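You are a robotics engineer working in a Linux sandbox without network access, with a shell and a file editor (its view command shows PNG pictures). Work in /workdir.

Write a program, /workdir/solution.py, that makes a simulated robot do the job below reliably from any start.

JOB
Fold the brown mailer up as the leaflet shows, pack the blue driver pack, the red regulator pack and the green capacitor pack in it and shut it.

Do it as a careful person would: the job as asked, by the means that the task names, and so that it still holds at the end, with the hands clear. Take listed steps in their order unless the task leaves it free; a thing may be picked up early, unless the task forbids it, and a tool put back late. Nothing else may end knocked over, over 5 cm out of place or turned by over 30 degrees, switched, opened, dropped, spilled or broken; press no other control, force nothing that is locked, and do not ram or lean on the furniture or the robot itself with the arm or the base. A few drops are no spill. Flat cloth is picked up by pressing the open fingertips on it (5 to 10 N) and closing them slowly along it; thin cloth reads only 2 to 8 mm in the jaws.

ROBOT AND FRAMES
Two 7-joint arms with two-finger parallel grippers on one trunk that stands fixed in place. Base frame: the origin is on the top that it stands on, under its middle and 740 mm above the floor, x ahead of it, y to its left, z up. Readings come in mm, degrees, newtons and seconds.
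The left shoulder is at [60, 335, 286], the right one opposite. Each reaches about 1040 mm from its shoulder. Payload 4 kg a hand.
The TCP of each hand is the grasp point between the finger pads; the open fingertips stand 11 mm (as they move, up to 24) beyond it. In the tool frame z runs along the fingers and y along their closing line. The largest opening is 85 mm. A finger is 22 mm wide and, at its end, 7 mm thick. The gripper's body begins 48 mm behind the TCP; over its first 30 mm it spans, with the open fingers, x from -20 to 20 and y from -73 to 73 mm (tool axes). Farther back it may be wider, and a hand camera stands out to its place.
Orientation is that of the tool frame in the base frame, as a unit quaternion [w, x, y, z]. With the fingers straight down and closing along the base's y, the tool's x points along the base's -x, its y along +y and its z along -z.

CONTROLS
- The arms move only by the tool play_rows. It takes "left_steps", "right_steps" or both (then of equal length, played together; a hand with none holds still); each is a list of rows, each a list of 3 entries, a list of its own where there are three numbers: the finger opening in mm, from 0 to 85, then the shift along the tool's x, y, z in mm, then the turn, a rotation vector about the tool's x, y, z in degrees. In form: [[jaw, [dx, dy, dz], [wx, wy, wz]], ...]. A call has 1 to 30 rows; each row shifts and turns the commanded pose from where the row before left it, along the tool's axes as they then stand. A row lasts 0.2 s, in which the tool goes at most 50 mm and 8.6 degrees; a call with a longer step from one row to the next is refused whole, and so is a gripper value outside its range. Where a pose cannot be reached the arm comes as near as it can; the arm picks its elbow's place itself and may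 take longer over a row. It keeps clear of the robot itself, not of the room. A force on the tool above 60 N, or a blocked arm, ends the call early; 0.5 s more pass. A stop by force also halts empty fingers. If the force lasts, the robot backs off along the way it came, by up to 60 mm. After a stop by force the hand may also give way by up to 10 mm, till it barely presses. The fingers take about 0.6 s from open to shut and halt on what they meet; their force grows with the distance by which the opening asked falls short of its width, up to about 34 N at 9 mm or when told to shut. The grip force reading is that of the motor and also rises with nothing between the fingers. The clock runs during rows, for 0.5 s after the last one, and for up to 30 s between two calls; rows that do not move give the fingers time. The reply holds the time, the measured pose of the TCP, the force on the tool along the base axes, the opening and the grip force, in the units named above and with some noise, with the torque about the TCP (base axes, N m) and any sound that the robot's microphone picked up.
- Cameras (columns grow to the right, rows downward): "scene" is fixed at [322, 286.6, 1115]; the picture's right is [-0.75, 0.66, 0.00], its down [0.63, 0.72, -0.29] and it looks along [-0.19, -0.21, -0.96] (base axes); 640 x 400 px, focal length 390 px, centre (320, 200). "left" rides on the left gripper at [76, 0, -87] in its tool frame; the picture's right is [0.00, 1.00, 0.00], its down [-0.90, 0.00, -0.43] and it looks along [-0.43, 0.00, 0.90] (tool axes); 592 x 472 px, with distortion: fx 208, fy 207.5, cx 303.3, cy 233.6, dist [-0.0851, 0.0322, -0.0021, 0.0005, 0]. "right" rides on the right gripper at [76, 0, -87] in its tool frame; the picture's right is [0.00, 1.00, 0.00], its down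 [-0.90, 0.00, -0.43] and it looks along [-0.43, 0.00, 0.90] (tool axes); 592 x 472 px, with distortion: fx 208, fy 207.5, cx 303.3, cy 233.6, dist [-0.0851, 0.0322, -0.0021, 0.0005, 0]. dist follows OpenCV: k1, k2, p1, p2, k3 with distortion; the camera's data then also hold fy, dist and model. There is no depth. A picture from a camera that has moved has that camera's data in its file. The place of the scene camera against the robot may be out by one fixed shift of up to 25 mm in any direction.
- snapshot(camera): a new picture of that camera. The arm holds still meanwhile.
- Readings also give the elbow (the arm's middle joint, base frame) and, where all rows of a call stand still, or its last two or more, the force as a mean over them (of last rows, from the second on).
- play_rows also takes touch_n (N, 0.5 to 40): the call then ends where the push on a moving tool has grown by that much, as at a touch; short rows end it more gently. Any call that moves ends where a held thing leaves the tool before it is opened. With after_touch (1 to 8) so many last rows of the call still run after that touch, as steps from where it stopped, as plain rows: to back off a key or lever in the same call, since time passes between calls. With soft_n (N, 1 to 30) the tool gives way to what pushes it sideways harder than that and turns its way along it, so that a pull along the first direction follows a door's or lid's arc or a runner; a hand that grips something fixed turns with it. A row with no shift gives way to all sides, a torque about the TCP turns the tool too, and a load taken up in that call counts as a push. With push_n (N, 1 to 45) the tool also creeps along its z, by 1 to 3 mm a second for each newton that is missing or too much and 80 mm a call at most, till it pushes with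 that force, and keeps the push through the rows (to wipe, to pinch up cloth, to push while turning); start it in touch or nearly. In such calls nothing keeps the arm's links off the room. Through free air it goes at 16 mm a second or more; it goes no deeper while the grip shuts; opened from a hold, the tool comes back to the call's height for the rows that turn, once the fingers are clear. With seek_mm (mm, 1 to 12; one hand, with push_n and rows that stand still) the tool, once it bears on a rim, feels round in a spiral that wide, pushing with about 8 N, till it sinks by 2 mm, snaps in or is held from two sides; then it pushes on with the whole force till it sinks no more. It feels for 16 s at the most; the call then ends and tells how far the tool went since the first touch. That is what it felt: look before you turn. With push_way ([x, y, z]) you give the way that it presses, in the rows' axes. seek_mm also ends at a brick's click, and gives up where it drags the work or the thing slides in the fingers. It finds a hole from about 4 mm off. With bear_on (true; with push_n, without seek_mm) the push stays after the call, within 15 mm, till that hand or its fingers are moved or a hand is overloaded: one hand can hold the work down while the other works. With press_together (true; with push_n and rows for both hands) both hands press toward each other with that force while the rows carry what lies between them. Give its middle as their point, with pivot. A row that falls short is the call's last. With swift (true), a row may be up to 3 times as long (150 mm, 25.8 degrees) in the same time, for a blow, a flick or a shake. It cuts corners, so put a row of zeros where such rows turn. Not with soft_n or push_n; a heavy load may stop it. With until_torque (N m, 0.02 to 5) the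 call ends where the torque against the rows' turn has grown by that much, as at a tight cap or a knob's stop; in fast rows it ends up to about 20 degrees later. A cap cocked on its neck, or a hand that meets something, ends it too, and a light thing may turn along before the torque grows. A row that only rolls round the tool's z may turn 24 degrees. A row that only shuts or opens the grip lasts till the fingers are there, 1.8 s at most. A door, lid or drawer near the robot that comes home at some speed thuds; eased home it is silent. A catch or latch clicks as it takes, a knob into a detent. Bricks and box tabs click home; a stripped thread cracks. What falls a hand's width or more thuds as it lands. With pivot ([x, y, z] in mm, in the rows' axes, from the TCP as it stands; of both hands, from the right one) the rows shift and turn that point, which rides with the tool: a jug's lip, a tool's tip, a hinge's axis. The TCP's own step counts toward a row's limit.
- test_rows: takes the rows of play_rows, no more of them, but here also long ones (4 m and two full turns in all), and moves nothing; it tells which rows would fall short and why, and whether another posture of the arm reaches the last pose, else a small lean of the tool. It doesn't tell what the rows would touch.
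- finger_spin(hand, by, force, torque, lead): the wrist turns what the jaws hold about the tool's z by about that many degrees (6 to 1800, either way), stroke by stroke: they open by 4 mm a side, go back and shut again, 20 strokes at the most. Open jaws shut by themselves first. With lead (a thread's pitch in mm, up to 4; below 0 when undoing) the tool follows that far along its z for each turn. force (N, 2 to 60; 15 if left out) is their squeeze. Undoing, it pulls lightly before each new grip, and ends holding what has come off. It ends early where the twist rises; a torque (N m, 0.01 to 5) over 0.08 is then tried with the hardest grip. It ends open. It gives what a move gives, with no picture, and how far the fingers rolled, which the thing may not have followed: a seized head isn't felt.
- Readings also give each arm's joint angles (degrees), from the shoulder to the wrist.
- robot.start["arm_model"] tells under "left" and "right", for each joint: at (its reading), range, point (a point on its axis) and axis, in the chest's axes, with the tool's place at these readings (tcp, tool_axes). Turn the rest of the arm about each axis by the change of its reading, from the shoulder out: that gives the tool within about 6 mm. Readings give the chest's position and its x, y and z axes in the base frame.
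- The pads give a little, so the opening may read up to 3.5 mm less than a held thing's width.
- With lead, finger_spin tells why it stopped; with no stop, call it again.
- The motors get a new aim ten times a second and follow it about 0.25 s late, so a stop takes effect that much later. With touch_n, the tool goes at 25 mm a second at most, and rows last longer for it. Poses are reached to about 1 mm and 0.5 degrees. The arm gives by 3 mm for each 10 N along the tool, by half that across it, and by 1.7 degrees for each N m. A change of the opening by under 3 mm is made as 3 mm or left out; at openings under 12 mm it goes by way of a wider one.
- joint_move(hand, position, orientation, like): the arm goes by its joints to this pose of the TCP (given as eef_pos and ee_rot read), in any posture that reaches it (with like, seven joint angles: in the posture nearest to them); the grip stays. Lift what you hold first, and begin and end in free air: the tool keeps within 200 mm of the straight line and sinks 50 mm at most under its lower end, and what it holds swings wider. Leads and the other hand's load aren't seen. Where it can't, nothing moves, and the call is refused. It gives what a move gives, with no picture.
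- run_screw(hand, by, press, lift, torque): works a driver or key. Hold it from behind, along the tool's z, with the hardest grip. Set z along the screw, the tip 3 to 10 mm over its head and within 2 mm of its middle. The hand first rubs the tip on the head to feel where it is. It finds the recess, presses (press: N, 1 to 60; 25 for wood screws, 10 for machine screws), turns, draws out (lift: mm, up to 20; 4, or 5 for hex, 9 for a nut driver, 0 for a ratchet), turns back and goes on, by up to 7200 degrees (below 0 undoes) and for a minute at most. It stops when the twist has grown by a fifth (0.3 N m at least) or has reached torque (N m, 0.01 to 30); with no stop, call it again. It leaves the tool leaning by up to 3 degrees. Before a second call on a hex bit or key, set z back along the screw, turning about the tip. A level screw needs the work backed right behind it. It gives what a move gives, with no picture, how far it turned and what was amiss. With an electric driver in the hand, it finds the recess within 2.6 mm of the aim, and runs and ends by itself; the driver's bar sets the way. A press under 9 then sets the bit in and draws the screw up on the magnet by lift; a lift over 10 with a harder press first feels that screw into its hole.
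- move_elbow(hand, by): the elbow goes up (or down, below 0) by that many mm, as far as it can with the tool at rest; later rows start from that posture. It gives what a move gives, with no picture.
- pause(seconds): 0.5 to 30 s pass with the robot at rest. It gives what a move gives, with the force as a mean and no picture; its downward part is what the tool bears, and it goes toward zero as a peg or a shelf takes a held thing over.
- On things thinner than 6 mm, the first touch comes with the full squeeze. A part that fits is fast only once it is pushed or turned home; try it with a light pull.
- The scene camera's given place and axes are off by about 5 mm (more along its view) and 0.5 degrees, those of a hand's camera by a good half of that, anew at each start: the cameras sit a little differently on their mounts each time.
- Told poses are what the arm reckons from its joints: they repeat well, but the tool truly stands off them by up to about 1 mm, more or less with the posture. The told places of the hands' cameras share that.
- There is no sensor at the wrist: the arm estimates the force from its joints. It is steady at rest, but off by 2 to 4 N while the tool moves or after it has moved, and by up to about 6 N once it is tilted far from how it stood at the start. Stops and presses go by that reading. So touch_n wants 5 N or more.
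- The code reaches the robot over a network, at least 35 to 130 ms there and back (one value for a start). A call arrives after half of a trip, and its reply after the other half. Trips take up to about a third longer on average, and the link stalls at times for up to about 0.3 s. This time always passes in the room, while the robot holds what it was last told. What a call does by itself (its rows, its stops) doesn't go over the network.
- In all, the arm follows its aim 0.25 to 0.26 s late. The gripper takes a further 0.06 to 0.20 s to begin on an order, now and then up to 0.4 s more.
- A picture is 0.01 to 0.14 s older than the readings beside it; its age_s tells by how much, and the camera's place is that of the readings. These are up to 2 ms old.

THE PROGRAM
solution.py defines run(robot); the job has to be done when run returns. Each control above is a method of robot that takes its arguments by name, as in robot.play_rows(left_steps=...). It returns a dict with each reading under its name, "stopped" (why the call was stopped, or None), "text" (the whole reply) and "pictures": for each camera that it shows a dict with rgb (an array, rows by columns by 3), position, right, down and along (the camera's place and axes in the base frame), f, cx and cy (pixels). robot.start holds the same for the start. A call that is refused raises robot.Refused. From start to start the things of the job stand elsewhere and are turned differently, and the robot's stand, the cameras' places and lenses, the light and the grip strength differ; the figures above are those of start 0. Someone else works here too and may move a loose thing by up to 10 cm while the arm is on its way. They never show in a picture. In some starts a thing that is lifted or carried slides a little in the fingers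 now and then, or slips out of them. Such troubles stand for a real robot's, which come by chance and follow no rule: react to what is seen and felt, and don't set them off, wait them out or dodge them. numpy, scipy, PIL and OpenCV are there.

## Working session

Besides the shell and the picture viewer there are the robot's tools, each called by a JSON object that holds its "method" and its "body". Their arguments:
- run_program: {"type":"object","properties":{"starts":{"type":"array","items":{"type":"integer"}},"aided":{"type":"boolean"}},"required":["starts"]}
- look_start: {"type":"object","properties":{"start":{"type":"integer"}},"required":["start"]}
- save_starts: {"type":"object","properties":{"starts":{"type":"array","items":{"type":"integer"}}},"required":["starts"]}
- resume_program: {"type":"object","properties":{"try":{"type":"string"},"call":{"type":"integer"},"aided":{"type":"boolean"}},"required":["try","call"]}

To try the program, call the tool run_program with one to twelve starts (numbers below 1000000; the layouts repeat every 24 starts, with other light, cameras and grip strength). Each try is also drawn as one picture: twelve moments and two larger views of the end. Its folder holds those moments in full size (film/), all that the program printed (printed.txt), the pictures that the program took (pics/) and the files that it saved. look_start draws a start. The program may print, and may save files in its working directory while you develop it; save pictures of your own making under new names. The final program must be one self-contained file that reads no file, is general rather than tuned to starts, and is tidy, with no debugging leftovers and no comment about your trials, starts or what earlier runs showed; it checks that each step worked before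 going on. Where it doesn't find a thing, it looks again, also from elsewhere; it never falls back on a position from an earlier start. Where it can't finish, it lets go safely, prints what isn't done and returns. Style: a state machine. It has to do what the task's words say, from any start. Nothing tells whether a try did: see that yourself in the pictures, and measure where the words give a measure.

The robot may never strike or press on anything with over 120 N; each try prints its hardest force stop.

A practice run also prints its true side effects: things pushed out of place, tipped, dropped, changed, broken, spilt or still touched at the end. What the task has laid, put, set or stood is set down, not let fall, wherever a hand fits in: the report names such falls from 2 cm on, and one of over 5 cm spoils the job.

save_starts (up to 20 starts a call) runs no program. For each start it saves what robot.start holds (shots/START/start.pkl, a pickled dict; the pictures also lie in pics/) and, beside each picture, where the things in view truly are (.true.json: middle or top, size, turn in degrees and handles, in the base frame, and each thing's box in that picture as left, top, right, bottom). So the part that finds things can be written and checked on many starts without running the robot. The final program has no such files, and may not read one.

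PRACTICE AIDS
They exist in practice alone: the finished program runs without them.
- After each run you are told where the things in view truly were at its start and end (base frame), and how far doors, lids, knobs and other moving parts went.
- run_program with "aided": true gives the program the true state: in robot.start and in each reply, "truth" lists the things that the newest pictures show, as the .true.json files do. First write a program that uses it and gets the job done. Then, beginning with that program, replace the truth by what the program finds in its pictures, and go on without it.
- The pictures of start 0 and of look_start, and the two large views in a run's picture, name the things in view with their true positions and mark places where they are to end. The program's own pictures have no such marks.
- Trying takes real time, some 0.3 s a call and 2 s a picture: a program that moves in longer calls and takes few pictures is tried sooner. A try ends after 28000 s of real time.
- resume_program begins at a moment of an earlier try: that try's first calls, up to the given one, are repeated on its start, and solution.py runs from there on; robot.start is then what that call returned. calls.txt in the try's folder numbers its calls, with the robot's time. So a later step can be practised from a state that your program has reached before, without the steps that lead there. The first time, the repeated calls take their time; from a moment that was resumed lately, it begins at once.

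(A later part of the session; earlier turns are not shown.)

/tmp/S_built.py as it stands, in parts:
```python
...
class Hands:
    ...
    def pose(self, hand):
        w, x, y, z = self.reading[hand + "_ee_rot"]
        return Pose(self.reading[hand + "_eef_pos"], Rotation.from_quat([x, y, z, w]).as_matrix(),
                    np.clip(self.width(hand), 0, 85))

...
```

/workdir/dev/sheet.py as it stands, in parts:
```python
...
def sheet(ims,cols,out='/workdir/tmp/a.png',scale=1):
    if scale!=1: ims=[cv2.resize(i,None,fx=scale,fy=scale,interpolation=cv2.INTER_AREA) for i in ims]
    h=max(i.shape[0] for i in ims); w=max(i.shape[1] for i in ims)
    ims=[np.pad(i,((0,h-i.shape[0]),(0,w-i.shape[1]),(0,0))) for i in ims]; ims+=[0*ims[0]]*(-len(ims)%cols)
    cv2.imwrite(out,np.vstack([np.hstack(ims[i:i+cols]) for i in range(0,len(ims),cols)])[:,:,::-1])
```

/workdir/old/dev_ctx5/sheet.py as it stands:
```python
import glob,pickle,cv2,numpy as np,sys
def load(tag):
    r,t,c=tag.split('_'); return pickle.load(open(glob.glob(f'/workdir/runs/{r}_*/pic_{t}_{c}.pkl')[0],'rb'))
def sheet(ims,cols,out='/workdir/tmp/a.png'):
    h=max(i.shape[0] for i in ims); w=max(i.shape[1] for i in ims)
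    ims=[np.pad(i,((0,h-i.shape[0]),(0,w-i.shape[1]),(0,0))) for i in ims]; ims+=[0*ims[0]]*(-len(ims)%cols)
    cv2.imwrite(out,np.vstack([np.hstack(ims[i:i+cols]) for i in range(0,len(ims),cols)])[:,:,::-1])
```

```bash
cd /workdir; pkill -f dev/mock.py; cat > dev/lg.sh <<'E'
#!/bin/bash
# usage: lg.sh RUN_startN [from-time] ; compact log
d=$(ls -d /workdir/runs/$1*|tail -1); grep -v "stopped.*as much as was asked" $d/log.txt | awk -v t0=${2:-0} -v t1=${3:-99999} '/^ *[0-9.]+ /{t=$1+0} t>=t0 && t<=t1' | sed -E 's/ (fe|be|o)[+-]=90(\+0)?//g; s/ tab\[[^]]*\]//g; s/; the commanded pose.*//; s/ [tiw][+-]=1( |$)/ /g; s/ deg\)/)/g' | cut -c1-${W:-170}
E
for s in 129 123; do echo == $s; dev/lg.sh 050_start$s; done
```

```text
== 129
  0.0 == survey  |163,-74,2 y55 t0| 
   survey (+1.5 -1.5 -0.3) red(+0.1 -0.5 +0.2) green(+1.4 -1.0 +0.8) blue(+1.4 -1.3 +0.0) far 740.0
 40.8 == make_room  |163,-74,2 y55 t0| 
   plan 1s: ('way 0 by right', [], [])
   inspect 2 views 3s (+0.8 -1.1 -0.1) sup0.98/489 F=91+1 fe-=-28+1 fe+=-28+0
137.4 == front_wall  |161,-73,2 y54 t0| F=91 fe-=-28 fe+=-28
   plan 2s: ('way 0 by left', [(['right'], '(321.8, -74.1, 1.4)')], [])
   inspect 2 views 2s (-0.4 -0.0 +0.1) sup0.94/493 B=68+0 L=-16+0
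246.9 == back_wall  |325,-82,2 y1 t0| F=90 B=68 L=-16 T=1 fe-=-28 be-=1 w-=1 fe+=-28
   plan 1s: ('way 1 by right', [(['left'], '(304.6, -82.0, -43.9)')], [])
   inspect 2 views 2s (+0.2 -0.7 -0.1) sup0.98/495 fe+=89-0 be+=83+1
311.8 == ears  |304,-82,2 y-44 t0| F=88 B=61 L=-17 T=1 fe-=-28 be-=1 i-=1 fe+=89 be+=83
   plan 2s: ('way 1 by right', [(['left'], '(344.2, 17.3, 105.9)')], [])
   inspect 2 views 2s (+0.4 -0.2 -0.2) sup0.99/507 fe-=91-1 be-=87+0
393.5 == ears  |345,17,2 y106 t0| F=89 B=61 L=-17 T=1 fe-=91 be-=87 i-=1 fe+=89 be+=83
   plan 0s: ('way 0 by right', [], [])
   confirm 408 (+1.2 -1.3 +0.8) > (+0.2 -2.6 +0.4) 
   >>434 heard: click, click
   inspect 2 views 3s (+0.1 -0.1 +0.6) sup0.98/463 F=89-1 B=89+0 t-=85+5 i-=95-5
452.4 == ears  |344,17,2 y105 t0| F=89 B=89 L=-17 T=1 t-=85 i-=95 fe+=89 be+=83
   plan 2s: ('way 0 by left', [(['right'], '(344.1, 16.9, 90.6)')], [])
   confirm 462 (+0.1 -0.1 +0.6) > (+2.6 -1.3 +0.6) 
   >>494 heard: click, click
   inspect 2 views 3s (+3.0 -0.1 +0.2) sup0.96/424 F=89+1 B=89-2 t-=85+5 i-=95-5 t+=93-3 i+=87+3
515.0 == ears  |345,21,2 y90 t0| F=89 B=89 L=-17 T=1 t-=85 i-=95 t+=93 i+=87
   plan 0s: ('way 1 by left', [], [])
   pick 528 red left tilt 33 skew 0 (-0.7 +1.1 -0.2) > (-0.6 +1.1 -0.5) w46.1
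   inspect 2 views 0s (+3.1 -0.4 +0.1) sup0.97/427 t-=85+5 i-=95-5 i+=87+3 red(-125.6 +335.1 +18.5)
   packed red True [-32.  10.  14.] y91 t 0
553.6 == packs  |347,16,2 y89 t0| F=89 B=89 L=-17 T=1 t-=85 i-=95 t+=93 i+=87
   plan 0s: ('way 0 by right', [], [])
   pick 564 green right tilt 33 skew 0 (+1.5 -0.3 -0.1) > (-0.9 -0.6 +0.1) w35.2
   inspect 2 views 0s (+2.9 -0.7 +0.0) sup0.98/420 t-=85+5 i-=95-5 i+=87+3 green(-154.9 -397.6 +7.1)
   packed green True [27.  8. 14.] y90 t 0
590.7 == packs  |347,16,2 y89 t0| F=89 B=89 L=-17 T=1 t-=85 i-=95 t+=93 i+=87
   plan 1s: ('way 0 by right', [], [])
   pick 603 blue right tilt 33 skew 0 (+2.8 -2.0 +0.5) > (+0.4 -0.9 +0.8) w39.3
   confirm 616 (+2.9 -0.7 +0.0) > (+2.9 -1.5 -0.6) 
   inspect 2 views 0s (+3.0 -1.2 +0.1) sup0.98/422 t-=85+5 i-=95-5 i+=87+3 blue(-89.6 -322.9 +7.8)
   packed blue True [-2. -8. 36.] y-1 t 0
631.2 == packs  |347,16,2 y89 t0| F=89 B=89 L=-17 T=1 t-=85 i-=95 t+=93 i+=87
   plan 2s: ('way 3 by left', [(['right'], '(330.0, 14.8, 66.6)')], [])
   confirm 635 (+3.0 -1.2 +0.1) > (+3.8 -2.0 +0.0) 
   confirm 649 (-2.0 -1.2 +0.6) > (+1.9 -1.9 +0.5) 
   inspect 2 views 1s (+1.3 -0.9 +0.6) sup0.96/359 T=66+1 t-=85+5 i-=95-5 i+=87+3
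689.0 == flap  |331,16,2 y66 t0| F=89 B=90 L=-16 T=66 t-=85 i-=95 t+=93 i+=87
   plan 0s: ('way 3 by left', [], [])
   confirm 692 (+1.3 -0.9 +0.6) > (+3.3 -2.3 +0.5) 
   confirm 701 (+0.3 -1.3 +0.5) > (+2.0 -1.6 +0.3) 
   inspect 2 views 1s (+0.5 +0.0 +0.6) sup0.97/358 t-=85+5 i-=95-5 w+=90+1
735.4 == wings  |334,14,2 y66 t0| F=89 B=90 L=-16 T=66 t-=85 i-=95 t+=92 i+=87 w+=90
   plan 2s: ('way 3 by right', [(['left'], '(334.5, 14.0, 111.6)')], [])
   inspect 2 views 1s (+0.7 -0.5 +0.3) sup0.98/300 t-=85+5 i-=95-5 w-=91+1
791.5 == wings  |336,14,2 y111 t0| F=89 B=90 L=-17 T=66 t-=85 i-=95 w-=91 t+=92 i+=87 w+=89
   plan 3s: ('way 0 by right', [(['right'], '(336.7, -26.5, 103.8)')], [])
   confirm 803 (+0.7 -0.5 +0.3) > (+2.9 -1.3 +0.3) 
   confirm 840 (+1.9 -0.5 -0.1) > (+2.0 -1.6 -0.1) 
   stopped 847: stopped in row 11 (right hand): the held thing left the tool
   stopped 872: stopped in row 7 (left hand): the held thing left the tool
   inspect 2 views 3s (+0.2 -0.6 -0.2) sup0.99/302 L=91-13 T=88+8 t-=85+5 i-=95-5
891.6 == lid  |337,-25,2 y104 t0| F=89 B=91 L=91 T=88 t-=85 i-=95 w-=91 t+=92 i+=87 w+=89
   plan 0s: ('way 0 by right', [], [])
   stopped 942: stopped in row 7 (left hand): the held thing left the tool
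   inspect 2 views 3s (+1.0 -0.6 +0.6) sup0.99/317 L=91-13 T=88+9 t-=85+5 i-=95-5
960.7 == lid  |337,-25,2 y103 t0| F=89 B=91 L=91 T=88 t-=85 i-=95 w-=91 t+=92 i+=87 w+=89
   plan 0s: ('way 0 by right', [], [])
   stopped 1012: stopped in row 7 (left hand): the held thing left the tool
   inspect 2 views 3s (+0.4 -0.6 +0.4) sup0.98/332 L=91-12 T=88+8 t-=85+5 i-=95-5
1030.0 == lid  |338,-25,2 y103 t0| F=89 B=91 L=91 T=88 t-=85 i-=95 w-=91 t+=92 i+=87 w+=89
   plan 0s: ('way 0 by right', [], [])
   stopped 1080: stopped in row 7 (left hand): the held thing left the tool
   inspect 2 views 3s (+1.4 -0.5 +0.4) sup0.98/317 L=91-12 T=88+9 t-=85+5 i-=95-5
1098.6 == lid  |338,-25,2 y103 t0| F=89 B=91 L=91 T=88 t-=85 i-=95 w-=91 t+=92 i+=87 w+=89
   plan 0s: ('way 0 by right', [], [])
   stopped 1149: stopped in row 7 (left hand): the held thing left the tool
   inspect 2 views 2s (+0.5 -0.9 +0.3) sup0.98/309 L=91-13 T=88+9 t-=85+5 i-=95-5
1167.0 == lid  |339,-25,2 y103 t0| F=90 B=91 L=91 T=88 t-=85 i-=95 w-=91 t+=92 i+=87 w+=89
   plan 0s: ('way 0 by right', [], [])
   inspect 2 views 3s (+1.0 -0.9 +0.1) sup0.99/327 L=91-12 T=88+8 t-=85+5 i-=95-5
1234.6 == lid  |339,-25,2 y103 t0| F=90 B=91 L=91 T=88 t-=85 i-=95 w-=91 t+=92 i+=87 w+=89
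   plan 0s: ('way 0 by right', [], [])
   stopped 1285: stopped in row 7 (left hand): the held thing left the tool
   inspect 2 views 3s (+0.9 -0.1 -0.0) sup0.99/333 L=91-12 T=88+8 t-=85+5 i-=95-5
1303.2 == lid  |339,-26,2 y103 t0| F=90 B=91 L=91 T=88 t-=85 i-=95 w-=91 t+=92 i+=87 w+=89
   plan 0s: ('way 0 by right', [], [])
   confirm 1323 (+1.1 -0.0 -0.3) > (+2.4 -0.8 -0.1) 
   stopped 1353: stopped in row 7 (left hand): the held thing left the tool
   inspect 2 views 3s (+0.6 -0.6 -0.2) sup0.98/333 L=92-13 T=88+9 t-=85+5 i-=95-5
1371.7 == lid  |340,-26,2 y103 t0| F=90 B=91 L=92 T=88 t-=85 i-=95 w-=91 t+=92 i+=87 w+=89
   plan 0s: ('way 0 by right', [], [])
   stopped 1422: stopped in row 7 (left hand): the held thing left the tool
   inspect 2 views 2s (+1.0 -0.3 +0.7) sup1.00/330 L=92-13 T=88+9 t-=85+5 i-=95-5
1440.1 == lid  |340,-26,2 y102 t0| F=90 B=91 L=92 T=88 t-=85 i-=95 w-=90 t+=92 i+=87 w+=89
   plan 0s: ('way 0 by right', [], [])
   stopped 1490: stopped in row 7 (left hand): the held thing left the tool
   inspect 2 views 2s (+0.3 -0.4 +0.5) sup0.99/314 L=92-13 T=88+9 t-=85+5 i-=95-5
1508.1 == lid  |341,-26,2 y102 t0| F=90 B=91 L=92 T=88 t-=85 i-=95 w-=90 t+=92 i+=87 w+=89
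   plan 0s: ('way 0 by right', [], [])
   stopped 1558: stopped in row 7 (left hand): the held thing left the tool
   inspect 2 views 2s (+1.1 -0.8 +0.4) sup0.98/332 L=92-13 T=88+9 t-=85+5 i-=95-5
1575.8 == lid  |341,-26,2 y102 t0| F=90 B=91 L=92 T=88 t-=85 i-=95 w-=90 t+=92 i+=87 w+=89
   plan 0s: ('way 0 by right', [], [])
   stopped 1626: stopped in row 7 (left hand): the held thing left the tool
   inspect 2 views 3s (+0.7 -0.8 +0.3) sup1.00/325 L=92-13 T=88+9 t-=85+5 i-=95-5 i+=87+3
1643.5 == lid  |342,-26,2 y102 t0| F=90 B=91 L=92 T=88 t-=85 i-=95 w-=90 t+=92 i+=87 w+=89
   plan 0s: ('way 0 by right', [], [])
   stopped 1694: stopped in row 7 (left hand): the held thing left the tool
   inspect 2 views 3s (+0.4 -0.7 +0.2) sup1.00/318 L=92-13 T=88+9 t-=85+5 i-=95-5 i+=87+3
1712.0 == lid  |343,-26,2 y102 t0| F=90 B=91 L=92 T=88 t-=85 i-=95 w-=90 t+=92 i+=87 w+=89
   plan 0s: ('way 0 by right', [], [])
   stopped 1762: stopped in row 7 (left hand): the held thing left the tool
   inspect 2 views 2s (+1.0 -0.7 +0.0) sup0.99/336 L=92-13 T=88+9 t-=85+5 i-=95-5 i+=87+3
1780.3 == lid  |343,-26,2 y102 t0| F=90 B=91 L=92 T=88 t-=85 i-=95 w-=90 t+=92 i+=87 w+=89
!! Not done: shutting the lid
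1780.3 == end done  |343,-26,2 y102 t0| F=90 B=91 L=92 T=88 t-=85 i-=95 w-=90 t+=92 i+=87 w+=89
== 123
  0.0 == survey  |280,-150,2 y123 t0| 
   survey (+0.3 +0.7 +0.5) red(-0.8 +1.2 +1.8) green(-1.5 +1.0 +0.5) blue(+0.1 +0.7 +0.6) far 740.0
 38.8 == make_room  |280,-150,2 y123 t0| 
   plan 0s: ('way 3 by left', [], [])
   inspect 2 views 4s (-0.0 +0.7 +0.3) sup0.98/515 F=90+0 fe-=-24-0 fe+=-24+2
121.5 == front_wall  |279,-150,2 y123 t0| F=90 fe-=-24 fe+=-24
   plan 1s: ('way 5 by right', [(['left'], '(299.0, -89.3, 183.3)')], [])
   test [58. 43. -2. 38.  1. 99. -2.] left hand would fall short: row 3 (row 3: joint 6 at its end (1 is at the shoulder); short by 8.0 mm and 2.0 degrees; another postur
   test [58. 43. -2. 38.  1. 99. -2.] left hand would fall short: row 3 (row 3: joint 6 at its end (1 is at the shoulder); short by 8.0 mm and 2.0 degrees; another postur
   test [-120.  -44. -168.   38.   -8.  100.    4.] left hand would fall short: row 3 (row 3: joint 3, 6 at its end (1 is at the shoulder); short by 6.0 mm and 1.0 degree
!! Trouble with the back wall: the joints of the left arm do not allow the move
148.0 == recover  |279,-150,2 y123 t0| 
   inspect 2 views 0s (+0.1 +0.7 +0.3) sup0.98/485 
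159.3 == back_wall  |279,-150,2 y123 t0| F=90 fe-=-24 fe+=-24
   plan 1s: ('way 5 by right', [(['left'], '(279.1, -89.3, 190.8)')], [])
   test [59. 43.  1. 38. -0. 98. -1.] left hand would fall short: row 3 (row 3: joint 6 at its end (1 is at the shoulder); short by 9.0 mm and 2.0 degrees; another postur
   test [59. 43.  1. 38. -0. 98. -1.] left hand would fall short: row 3 (row 3: joint 6 at its end (1 is at the shoulder); short by 8.0 mm and 2.0 degrees; another postur
   refused joint_move it found no way there; nothing moved
   refused joint_move it found no way there; nothing moved
!! Trouble with the back wall: it found no way there; nothing moved
181.4 == recover  |279,-150,2 y123 t0| 
   inspect 2 views 0s (-0.2 +0.9 +0.3) sup0.98/520 
187.3 == back_wall  |279,-150,2 y123 t0| F=90 fe-=-24 fe+=-24
   plan 1s: ('way 5 by right', [(['left'], '(298.8, -89.1, 183.3)')], [])
   test [58. 44. -0. 38.  0. 99. -1.] left hand would fall short: row 3 (row 3: joint 6 at its end (1 is at the shoulder); short by 5.0 mm and 1.0 degrees; another postur
   test [58. 43. -0. 38.  0. 99. -1.] left hand would fall short: row 3 (row 3: joint 6 at its end (1 is at the shoulder); short by 6.0 mm and 1.0 degrees; another postur
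   refused joint_move it found no way there; nothing moved
   refused joint_move it found no way there; nothing moved
!! Trouble with the back wall: it found no way there; nothing moved
202.9 == recover  |279,-150,2 y123 t0| 
   inspect 2 views 0s (-0.2 +1.0 +0.3) sup0.97/521 
208.6 == back_wall  |279,-150,2 y123 t0| F=90 fe-=-24 fe+=-24
   plan 2s: ('way 5 by right', [(['left'], '(298.8, -89.0, 183.3)')], [])
   test [58. 43. -0. 38. -0. 99. -1.] left hand would fall short: row 3 (row 3: joint 6 at its end (1 is at the shoulder); short by 6.0 mm and 1.0 degrees; another postur
   test [58. 43. -0. 38. -0. 99. -1.] left hand would fall short: row 3 (row 3: joint 6 at its end (1 is at the shoulder); short by 8.0 mm and 1.0 degrees; another postur
   refused joint_move it found no way there; nothing moved
   refused joint_move it found no way there; nothing moved
!! Trouble with the back wall: it found no way there; nothing moved
225.0 == recover  |279,-150,2 y123 t0| 
   inspect 2 views 0s (-0.3 +1.2 +0.4) sup0.98/521 
230.7 == back_wall  |279,-150,2 y123 t0| F=90 fe-=-24 fe+=-24
   plan 2s: ('way 5 by right', [(['left'], '(278.7, -88.8, 190.9)')], [])
   inspect 2 views 2s (-0.4 +1.0 -0.5) sup0.96/458 B=71+0 L=-19-1
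330.8 == back_wall  |279,-88,2 y-168 t0| F=89 B=71 L=-19 T=1 fe-=-24 fe+=-23 w+=1
   plan 1s: ('way 1 by right', [(['left'], '(298.6, -107.0, 154.0)')], [])
   inspect 2 views 2s (+0.1 +0.9 +0.3) sup0.98/462 fe-=89+2 be-=86+0
400.4 == ears  |300,-109,2 y154 t0| F=88 B=63 L=-19 T=1 fe-=89 be-=86 fe+=-23 i+=1 
   plan 2s: ('way 0 by left', [(['right'], '(340.1, -108.1, 71.8)')], [])
   inspect 2 views 2s (-0.6 +0.7 +0.1) sup1.00/501 be+=86+2
484.7 == ears  |341,-107,2 y72 t0| F=88 B=62 L=-19 T=1 fe-=89 be-=85 be+=86 i+=1 
   plan 0s: ('way 1 by left', [], [])
   >>528 heard: click, click
   inspect 2 views 3s (-0.6 +0.1 -0.3) sup0.98/406 F=88+0 B=89-0 t+=85+5 i+=94-4
546.8 == ears  |340,-103,2 y74 t0| F=88 B=89 L=-19 T=1 fe-=89 be-=86 t+=85 i+=94 
   plan 1s: ('way 0 by right', [(['left'], '(339.4, -102.9, 88.7)')], [])
   >>593 heard: click, click
   inspect 2 views 3s (+0.8 +1.3 +0.4) sup0.97/384 F=89+1 B=90-1 t-=92-2 i-=88+2 t+=85+5 i+=94-4
617.2 == ears  |337,-105,2 y88 t0| F=89 B=90 L=-19 T=1 t-=92 i-=88 t+=85 i+=94 
   plan 2s: ('way 1 by left', [], [])
   pick 636 red left tilt 33 skew 0 (-0.2 -0.2 +1.5) > (+0.8 -1.7 +0.7) w46.0
   inspect 2 views 0s (+0.5 +0.5 -0.3) sup0.98/391 t+=85+5 i+=94-4 red(-159.2 +419.3 +8.7)
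   packed red True [-31.   9.  14.] y-90 t 0
664.0 == packs  |338,-107,2 y88 t0| F=89 B=90 L=-19 T=1 t-=92 i-=88 t+=85 i+=94 
   plan 0s: ('way 2 by right', [], [])
   pick 679 green right tilt 33 skew 0 (-0.2 -1.2 -1.0) > (-1.4 -0.8 -0.7) w35.6
   inspect 2 views 0s (+0.5 +0.5 -0.3) sup0.97/390 t+=85+5 i+=94-4 green(-186.4 -477.8 +28.3)
   packed green True [28. 11. 14.] y90 t 0
712.5 == packs  |338,-107,2 y88 t0| F=89 B=90 L=-19 T=1 t-=92 i-=88 t+=85 i+=94 
   plan 0s: ('way 0 by right', [], [])
   pick 724 blue right tilt 20 skew 0 (-0.3 -0.8 +0.4) > (-2.1 -0.8 +0.2) w39.6
   inspect 2 views 0s (+0.7 +0.6 -0.4) sup0.97/389 t+=85+5 i+=94-4 blue(-119.1 -331.8 -87.8)
   packed blue True [-0. -9. 36.] y179 t 0
750.7 == packs  |338,-107,2 y88 t0| F=89 B=90 L=-19 T=1 t-=92 i-=88 t+=85 i+=94 
   plan 2s: ('way 15 by right', [(['left'], '(338.7, -86.4, 110.1)')], [])
   inspect 2 views 1s (+0.1 +0.6 +0.1) sup0.97/345 T=67+1 t+=85+5 i+=94-4
815.0 == flap  |340,-87,2 y110 t0| F=89 B=89 L=-19 T=67 t-=92 i-=88 t+=85 i+=94 
   plan 0s: ('way 3 by right', [], [])
   inspect 2 views 1s (-0.3 +0.2 -0.5) sup0.99/341 w-=90+1 t+=85+5 i+=94-4
866.7 == wings  |345,-85,2 y111 t0| F=89 B=90 L=-20 T=67 t-=92 i-=88 w-=90 t+=85 i+=94 
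   plan 2s: ('way 3 by left', [(['right'], '(324.7, -24.8, 65.5)')], [])
   inspect 2 views 1s (-0.3 +0.5 +0.4) sup0.96/352 L=-20-4 t+=85+5 i+=94-4 w+=90+2
927.0 == wings  |326,-24,2 y65 t0| F=89 B=90 L=-20 T=67 t-=92 i-=88 w-=89 t+=85 i+=94 w+=90
   plan 4s: ('way 0 by right', [(['left'], '(345.7, -23.5, 95.4)')], [])
   stopped 983: stopped in row 4 (right hand): the held thing left the tool
   inspect 4 views 8s (-0.6 +0.4 -0.1) sup0.99/565 L=54+1 T=58+1 t+=85+5 i+=94-4
1032.8 == lid  |347,-24,2 y95 t0| F=91 B=91 L=54 T=58 t-=91 i-=88 w-=89 t+=85 i+=94 w+=89
   plan 0s: ('way 0 by right', [], [])
   inspect 4 views 7s (-0.8 +1.3 -0.4) sup0.99/567 L=54+1 T=58+1 t+=86+4 i+=94-4
1120.3 == lid  |347,-25,2 y95 t0| F=91 B=91 L=54 T=58 t-=91 i-=88 w-=89 t+=86 i+=94 w+=89
   plan 0s: ('way 0 by right', [], [])
   inspect 4 views 8s (+0.3 +0.9 +0.4) sup0.99/567 L=54+1 T=57+1 t+=86+4 i+=94-4
1209.8 == lid  |346,-25,2 y94 t0| F=91 B=91 L=54 T=57 t-=91 i-=88 w-=89 t+=86 i+=94 w+=89
   plan 0s: ('way 0 by right', [], [])
   inspect 4 views 8s (+0.4 +0.8 +0.1) sup0.99/569 L=54+1 T=56+1 t+=86+4 i+=93-3 w+=89-3
1297.0 == lid  |346,-25,2 y94 t0| F=91 B=91 L=54 T=56 t-=91 i-=89 w-=89 t+=86 i+=93 w+=89
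   plan 0s: ('way 0 by right', [], [])
   inspect 4 views 8s (+0.1 +0.7 -0.2) sup0.98/568 L=54+1 T=57+1 t+=86+4 i+=93-3
1385.1 == lid  |346,-25,2 y94 t0| F=91 B=91 L=54 T=57 t-=91 i-=89 w-=89 t+=86 i+=93 w+=89
   plan 0s: ('way 0 by right', [], [])
   inspect 4 views 7s (+0.1 +1.3 -0.4) sup0.99/570 L=54+1 T=57+1 t+=86+4 i+=93-3 w+=89-3
1472.5 == lid  |346,-26,2 y94 t0| F=91 B=91 L=54 T=57 t-=90 i-=89 w-=89 t+=86 i+=93 w+=89
   plan 0s: ('way 0 by right', [], [])
   inspect 4 views 8s (+0.3 +0.7 +0.4) sup0.98/568 L=54+1 T=57+1 t+=86+4 w+=89-4
1559.3 == lid  |346,-26,2 y93 t0| F=91 B=91 L=54 T=57 t-=90 i-=89 w-=89 t+=86 i+=93 w+=89
   plan 0s: ('way 0 by right', [], [])
   stopped 1622: stopped in row 6 (left hand): the held thing left the tool
   inspect 4 views 7s (-0.4 +0.8 +0.0) sup0.99/567 L=54+1 T=58+1 t+=87+3 w+=89-3
1649.4 == lid  |347,-26,2 y93 t0| F=91 B=91 L=54 T=58 t-=90 i-=89 w-=89 t+=87 i+=93 w+=89
   plan 0s: ('way 0 by right', [], [])
   inspect 4 views 7s (-0.5 +0.3 -0.2) sup0.98/563 L=54+1 T=57+1 t+=87+3 w+=89-3
1734.3 == lid  |347,-26,2 y93 t0| F=91 B=91 L=54 T=57 t-=90 i-=90 w-=89 t+=87 i+=93 w+=89
   plan 0s: ('way 0 by right', [], [])
   inspect 4 views 7s (+0.4 +1.1 -0.5) sup0.99/561 L=54+1 T=58+1 t+=87+3 w+=89-4
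1820.8 == lid  |346,-27,2 y93 t0| F=91 B=91 L=54 T=58 t-=90 i-=90 w-=89 t+=87 i+=92 w+=89
   plan 0s: ('way 0 by right', [], [])
   inspect 4 views 6s (+0.3 +0.5 +0.2) sup0.99/564 L=54+1 T=56+1 w+=89-4
1906.1 == lid  |346,-27,2 y92 t0| F=91 B=91 L=54 T=56 t-=90 i-=90 w-=89 t+=87 i+=92 w+=89
   plan 0s: ('way 0 by right', [], [])
   inspect 4 views 4s (+0.1 +0.4 -0.1) sup0.99/565 L=54+1 T=57+1 w+=89-4
1989.5 == lid  |346,-27,2 y92 t0| F=91 B=91 L=54 T=57 t-=89 i-=90 w-=89 t+=87 i+=92 w+=89
   plan 0s: ('way 0 by right', [], [])
   inspect 4 views 6s (+0.5 +1.2 -0.3) sup0.98/569 L=54+1 T=57+1 w-=89-3 w+=89-4
2074.2 == lid  |346,-28,2 y92 t0| F=91 B=91 L=54 T=57 t-=89 i-=90 w-=89 t+=87 i+=92 w+=89
   plan 0s: ('way 0 by right', [], [])
   inspect 4 views 6s (+0.4 +0.9 -0.7) sup0.98/572 L=54+1 T=57+1
2160.7 == lid  |346,-28,2 y92 t0| F=91 B=91 L=54 T=57 t-=89 i-=90 w-=89 t+=88 i+=92 w+=89
!! Not done: shutting the lid
2160.7 == end done  |346,-28,2 y92 t0| F=91 B=91 L=54 T=57 t-=89 i-=90 w-=89 t+=88 i+=92 w+=89
```

```bash
cd /workdir; for s in 126 136; do echo == $s; W=150 dev/lg.sh 050_start$s | grep -v "inspect\|confirm" | sed -E 's/ [ti][+-]=[0-9]+//g' | head -n 62; done
```

```text
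== 126
  0.0 == survey  |214,-44,2 y60 t0| 
   survey (+0.7 -1.9 -0.5) red(-0.1 -1.0 -0.2) green(+1.0 -2.5 +0.1) blue(+1.4 -1.2 +0.4) far 740.0
 41.5 == make_room  |214,-44,2 y60 t0| 
   pick 72 red left tilt -55 skew 0 (+1.9 +1.0 -0.2) > (+3.5 -0.1 +0.3) w74.8
 94.0 == make_room  |214,-44,2 y60 t0| 
   plan 0s: ('way 3 by right', [], [])
159.4 == front_wall  |213,-43,2 y59 t0| F=90 fe-=-25 fe+=-25
   plan 2s: ('way 1 by left', [(['right'], '(314.1, -44.7, -0.8)')], [])
255.5 == back_wall  |319,-51,2 y-2 t0| F=90 B=70 L=-18 T=1 fe-=-24 w-=1 fe+=-25
   plan 1s: ('way 1 by right', [(['left'], '(299.0, -52.2, -39.1)')], [])
324.0 == ears  |300,-51,2 y-39 t0| F=88 B=59 L=-18 T=1 fe-=-24 fe+=89 be+=84
   plan 2s: ('way 0 by right', [(['left'], '(320.6, -12.0, 110.6)')], [])
395.8 == ears  |322,-15,2 y111 t0| F=89 B=61 L=-18 T=1 fe-=89 be-=88 fe+=89 be+=83
   plan 0s: ('way 0 by right', [], [])
   >>436 heard: click, click
456.6 == ears  |319,-22,2 y108 t0| F=89 B=89 L=-18 T=1 fe+=89 be+=84 
   plan 2s: ('way 0 by left', [(['right'], '(319.8, -22.9, 85.9)')], [])
   >>504 heard: click, click
526.4 == ears  |324,-17,2 y86 t0| F=89 B=89 L=-18 T=1
   plan 0s: ('way 0 by left', [], [])
   pick 542 red left tilt 0 skew 0 (+3.5 -1.6 +0.3) > (+1.0 -1.2 +0.1) w46.1
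   packed red True [-33.   8.  14.] y-90 t 0
570.1 == packs  |323,-22,2 y86 t0| F=89 B=89 L=-18 T=1
   plan 2s: ('way 0 by right', [], [])
   pick 583 green right tilt 33 skew 0 (+0.2 -1.3 -0.3) > (-1.0 -1.5 -0.3) w35.5
   packed green True [26. 11. 14.] y-90 t 0
613.7 == packs  |323,-22,2 y86 t0| F=89 B=89 L=-18 T=1
   plan 0s: ('way 0 by right', [], [])
   pick 622 blue right tilt 20 skew 0 (+1.9 -0.0 +0.5) > (-0.1 +0.9 +0.1) w39.3
   packed blue True [-0. -7. 36.] y-0 t 0
649.4 == packs  |323,-22,2 y86 t0| F=89 B=89 L=-18 T=1
   plan 2s: ('way 4 by left', [(['right'], '(325.7, -23.2, 63.7)')], [])
720.1 == flap  |328,-24,2 y64 t0| F=89 B=89 L=-18 T=66
   plan 0s: ('way 3 by left', [], [])
768.2 == wings  |331,-26,2 y64 t0| F=89 B=90 L=-18 T=66 w+=91
   plan 2s: ('way 3 by right', [(['left'], '(332.2, -27.5, 109.3)')], [])
826.2 == wings  |334,-26,2 y109 t0| F=89 B=90 L=-18 T=66 w-=89 w+=91
   plan 0s: ('way 0 by right', [], [])
   >>896 heard: thud
967.6 == lid  |344,-141,2 y172 t0| F=90 B=90 L=8 T=75 w-=88 w+=90
   plan 0s: ('way 3 by right', [], [])
   stopped 1054: stopped in row 7 (left hand): the held thing left the tool
1076.8 == lid  |344,-145,2 y170 t0| F=90 B=89 L=-8 T=84 w-=88 w+=90
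   plan 0s: ('way 3 by right', [], [])
   stopped 1132: stopped in row 7 (left hand): the held thing left the tool
1157.0 == lid  |344,-147,2 y170 t0| F=90 B=89 L=-16 T=85 w-=88 w+=90
   plan 0s: ('way 3 by right', [], [])
   stopped 1212: stopped in row 7 (left hand): the held thing left the tool
1236.5 == lid  |344,-149,2 y170 t0| F=90 B=89 L=-18 T=85 w-=88 w+=90
   plan 0s: ('way 3 by right', [], [])
   stopped 1291: stopped in row 7 (left hand): the held thing left the tool
1317.0 == lid  |345,-150,2 y169 t0| F=90 B=89 L=-19 T=85 w-=88 w+=90
   plan 0s: ('way 3 by right', [], [])
   stopped 1372: stopped in row 7 (left hand): the held thing left the tool
1393.5 == lid  |345,-152,2 y169 t0| F=90 B=89 L=-20 T=85 w-=88 w+=90
   plan 0s: ('way 3 by right', [], [])
   stopped 1447: stopped in row 7 (left hand): the held thing left the tool
1468.3 == lid  |345,-156,2 y168 t0| F=90 B=89 L=-20 T=85 w-=88 w+=91
   plan 0s: ('way 3 by right', [], [])
   stopped 1524: stopped in row 7 (left hand): the held thing left the tool
1546.9 == lid  |345,-157,2 y168 t0| F=90 B=89 L=-21 T=85 w-=88 w+=91
   plan 0s: ('way 3 by right', [], [])
== 136
  0.0 == survey  |265,9,2 y84 t0| 
   survey (+1.3 +0.3 -0.5) red(+1.3 +1.5 +0.6) green(+1.1 +0.8 -0.4) blue(+0.8 +0.4 +0.6) far 695.0
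 44.6 == make_room  |265,9,2 y84 t0| 
   pick 72 red left tilt 45 skew -20 (+8.3 -3.5 +18.6) > (+7.4 -4.1 +17.8) w46.2
 94.7 == make_room  |265,9,2 y84 t0| 
   pick 113 green right tilt 55 skew 0 (+1.1 +0.8 -0.4) > (+0.3 -0.0 +0.1) w35.1
133.9 == make_room  |265,9,2 y84 t0| 
   plan 0s: ('way 0 by left', [], [])
191.9 == front_wall  |264,10,2 y83 t0| F=87 fe-=-16 fe+=-16
   plan 1s: ('way 1 by left', [(['right'], '(265.2, 30.4, -14.1)')], [])
284.7 == back_wall  |266,27,2 y-14 t0| F=87 B=69 L=-16 T=1 fe-=-15 w-=1 fe+=-16
   plan 1s: ('way 0 by left', [(['right'], '(246.0, 87.5, 23.1)')], [])
344.0 == ears  |246,86,2 y23 t0| F=88 B=62 L=-16 T=1 fe-=-15 be+=84
   plan 1s: ('way 0 by right', [(['left'], '(286.9, -53.6, 112.9)')], [])
426.9 == ears  |287,-54,2 y113 t0| F=88 B=60 L=-17 T=1 fe-=89 be-=87 be+=84
   plan 0s: ('way 0 by right', [], [])
   >>467 heard: click, click
485.9 == ears  |283,-63,2 y109 t0| F=88 B=88 L=-17 T=1 be+=84 
   plan 1s: ('way 1 by left', [(['right'], '(303.8, -2.8, 79.1)')], [])
   >>530 heard: click, click
551.7 == ears  |304,-7,2 y79 t0| F=89 B=89 L=-17 T=1
   plan 0s: ('way 0 by left', [], [])
   pick 565 red left tilt 20 skew 0 (+0.3 +0.6 +0.4) > (+0.5 +0.0 +0.3) w45.9
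   packed red True [-33.  10.  14.] y90 t 0
593.2 == packs  |305,-10,2 y78 t0| F=89 B=89 L=-17 T=1
   plan 0s: ('way 2 by right', [], [])
   pick 604 green right tilt 33 skew 0 (+1.1 -0.6 -0.7) > (-0.9 -2.1 -0.1) w35.1
   packed green True [26.  6. 14.] y-90 t 0
634.6 == packs  |305,-10,2 y78 t0| F=89 B=89 L=-17 T=1
   plan 0s: ('way 2 by right', [], [])
   pick 644 blue right tilt 33 skew 0 (-59.7 +43.8 +44.0) > (-60.2 +43.6 +43.8) w0.0
!! Trouble with packing: the fingers do not have the blue pack
644.1 == recover R[-321 10 32] F[1 -1 4] g0 |305,-10,2 y78 t0| 
658.2 == packs  |305,-10,2 y78 t0| F=89 B=89 L=-17 T=1
   plan 0s: ('way 0 by right', [], [])
   pick 671 blue right tilt 20 skew 0 (+2.6 +0.3 -0.4) > (+1.6 +1.8 -0.6) w39.6
   packed blue True [-0. -7. 36.] y180 t 0
701.1 == packs  |305,-10,2 y78 t0| F=89 B=89 L=-17 T=1
   plan 1s: ('way 4 by left', [(['right'], '(285.8, 29.8, 63.2)')], [])
770.4 == flap  |287,28,2 y63 t0| F=89 B=90 L=-16 T=66
   plan 0s: ('way 3 by left', [], [])
818.9 == wings  |290,26,2 y63 t0| F=89 B=90 L=-17 T=66 w+=89
   plan 1s: ('way 3 by right', [(['left'], '(291.7, -14.2, 115.4)')], [])
880.1 == wings  |294,-14,2 y115 t0| F=89 B=90 L=-18 T=66 w-=89 w+=89
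   plan 3s: ('way 0 by right', [(['right'], '(314.2, -34.0, 100.5)')], [])
   >>978 heard: thud
1055.0 == lid  |329,-136,2 y167 t0| F=90 B=90 L=13 T=73 w-=88 w+=88
   plan 0s: ('way 3 by right', [], [])
   stopped 1117: stopped in row 20 (right hand): the force on the tool passed its limit at 73 N (the readings are from after the stop)
!! Trouble with shutting the lid: stopped in row 20 (right hand): the force on the tool passed its limit at 73 N (the readings are from after the stop
1117.2 == recover L[-106 -9 85] F[-1 2 4] g66 R[3 -36 141] F[-1 -1 2] g69 |330,-135,2 y167 t0| B=91 L=-6 T=103 w+=89
1144.6 == lid  |330,-135,2 y167 t0| F=90 B=89 L=7 T=59 w-=88 w+=89
   plan 0s: ('way 3 by right', [], [])
   stopped 1200: stopped in row 7 (left hand): the held thing left the tool
1219.8 == lid  |330,-138,2 y167 t0| F=90 B=89 L=-5 T=84 w-=88 w+=89
   plan 0s: None
!! Trouble with shutting the lid: no place was found where the arms can do this
1228.9 == lid  |330,-138,2 y167 t0| F=90 B=89 L=-5 T=84 w-=88 w+=89
   plan 0s: None
!! Trouble with shutting the lid: no place was found where the arms can do this
1230.8 == lid  |330,-138,2 y167 t0| F=90 B=89 L=-5 T=84 w-=88 w+=89
   plan 0s: None
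```

```bash
cd /workdir; ls runs/050_start126/film runs/050_start136/film| tr '\n' ' '; awk '$2>820 && $2<970' runs/050_start126/calls.txt | tr '\n' ';'; echo; dev/lg.sh 050_start126 826 968; ls runs/050_start126/pic_0[89]*; cat dev/sheet.py
```

```text
runs/050_start126/film: 00_0s.png 01_41s.png 02_127s.png 03_192s.png 04_322s.png 05_453s.png 06_710s.png 07_1002s.png 08_1234s.png 09_1445s.png 10_1781s.png 11_2016s.png  runs/050_start136/film: 00_0s.png 01_40s.png 02_90s.png 03_149s.png 04_225s.png 05_283s.png 06_402s.png 07_496s.png 08_683s.png 09_941s.png 10_1090s.png 11_1235s.png 318 822.3 s joint_move;319 824.5 s play_rows;320 824.6 s snapshot;321 826.2 s play_rows;322 826.3 s snapshot;323 836.3 s joint_move;324 836.5 s test_rows;325 836.6 s snapshot;326 838.5 s play_rows;327 841.5 s play_rows;328 847.5 s joint_move;329 847.6 s test_rows;330 847.7 s snapshot;331 849.7 s play_rows;332 852.7 s play_rows;333 858.0 s play_rows;334 860.5 s play_rows;335 868.1 s pause;336 870.4 s play_rows;337 872.2 s play_rows;338 876.1 s joint_move;339 878.9 s play_rows;340 886.2 s joint_move;341 893.0 s joint_move;342 894.4 s play_rows;343 894.5 s snapshot;344 896.1 s play_rows;345 896.2 s snapshot;346 905.7 s joint_move;347 907.5 s joint_move;348 907.7 s snapshot;349 907.8 s snapshot;350 925.9 s joint_move;351 926.0 s snapshot;352 928.3 s play_rows;353 928.4 s snapshot;354 930.5 s play_rows;355 930.6 s snapshot;356 932.6 s play_rows;357 932.7 s snapshot;358 939.7 s joint_move;359 939.8 s snapshot;360 941.9 s play_rows;361 942.1 s snapshot;362 944.0 s play_rows;363 944.1 s snapshot;364 946.1 s play_rows;365 946.2 s snapshot;366 949.8 s joint_move;367 949.9 s snapshot;368 952.2 s play_rows;369 952.3 s snapshot;370 954.5 s play_rows;371 954.6 s snapshot;372 956.9 s play_rows;373 957.1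 s snapshot;374 960.6 s joint_move;375 960.7 s snapshot;376 962.9 s play_rows;377 963.0 s snapshot;378 965.2 s play_rows;379 965.4 s snapshot;380 967.6 s play_rows;381 967.7 s snapshot;
826.2 == wings  |334,-26,2 y109 t0| F=89 B=90 L=-18 T=66 t-=89 i-=90 w-=89 t+=92 i+=88 w+=91
   plan 0s: ('way 0 by right', [], [])
   >>896 heard: thud
   inspect 16 views 56s (-1.2 -2.4 +179.9) sup0.89/2012 L=8+17 T=75-15 w-=88-4 w+=90-5
967.6 == lid  |344,-141,2 y172 t0| F=90 B=90 L=8 T=75 t-=89 i-=90 w-=88 t+=91 i+=88 w+=90
   plan 0s: ('way 3 by right', [], [])
   confirm 1015 (-1.2 -2.4 +179.9) > (-0.0 -2.5 +179.6) 
   confirm 1024 (-0.0 -1.5 +179.6) > (+0.9 -2.4 +179.8) 
   stopped 1054: stopped in row 7 (left hand): the held thing left the tool
   inspect 4 views 15s (+0.5 -2.0 -179.4) sup0.77/561 L=-8+40 T=84-66 w+=90-6
runs/050_start126/pic_0824.5_left.pkl
runs/050_start126/pic_0826.2_right.pkl
runs/050_start126/pic_0836.3_left.pkl
runs/050_start126/pic_0847.5_right.pkl
runs/050_start126/pic_0894.4_left.pkl
runs/050_start126/pic_0896.1_right.pkl
runs/050_start126/pic_0907.5_left.pkl
runs/050_start126/pic_0907.5_right.pkl
runs/050_start126/pic_0925.9_left.pkl
runs/050_start126/pic_0928.3_left.pkl
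runs/050_start126/pic_0930.5_left.pkl
runs/050_start126/pic_0932.6_left.pkl
runs/050_start126/pic_0939.7_right.pkl
runs/050_start126/pic_0941.9_right.pkl
runs/050_start126/pic_0944.0_right.pkl
runs/050_start126/pic_0946.1_right.pkl
runs/050_start126/pic_0949.8_left.pkl
runs/050_start126/pic_0952.2_left.pkl
runs/050_start126/pic_0954.5_left.pkl
runs/050_start126/pic_0956.9_left.pkl
runs/050_start126/pic_0960.6_right.pkl
runs/050_start126/pic_0962.9_right.pkl
runs/050_start126/pic_0965.2_right.pkl
runs/050_start126/pic_0967.6_right.pkl
import glob,pickle,cv2,numpy as np,sys
def files(run,start): return sorted(glob.glob(f'/workdir/runs/{run}_start{start}/pic_*.pkl'),key=lambda f:f.split('pic_')[1])
def pics(run,start): return [pickle.load(open(f,'rb')) for f in files(run,start)]
def sheet(ims,cols,out='/workdir/tmp/a.png',scale=1):
    if scale!=1: ims=[cv2.resize(i,None,fx=scale,fy=scale,interpolation=cv2.INTER_AREA) for i in ims]
    h=max(i.shape[0] for i in ims); w=max(i.shape[1] for i in ims)
    ims=[np.pad(i,((0,h-i.shape[0]),(0,w-i.shape[1]),(0,0))) for i in ims]; ims+=[0*ims[0]]*(-len(ims)%cols)
    cv2.imwrite(out,np.vstack([np.hstack(ims[i:i+cols]) for i in range(0,len(ims),cols)])[:,:,::-1])
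```

```bash
cd /workdir; cat > tmp/v.py <<'E'
import sys,pickle,glob; sys.path.insert(0,'/workdir/dev')
from sheet import *
import cv2
run=sys.argv[1]; ims=[]
for t in sys.argv[2:]:
    if t.startswith('f'): ims.append(cv2.resize(cv2.imread(glob.glob(f'runs/{run}/film/{t[1:]}*')[0])[:,:,::-1],(592,472))); continue
    p=pickle.load(open(sorted(glob.glob(f'runs/{run}/pic_{t}*'))[0],'rb')); ims.append(p['pic']['rgb'])
sheet(ims,3 if len(ims)!=4 else 2,scale=0.8)
E
dev/py tmp/v.py 050_start126 0836 0847 0894 0896 0907.5_r f07
```

```text
(no output)
```

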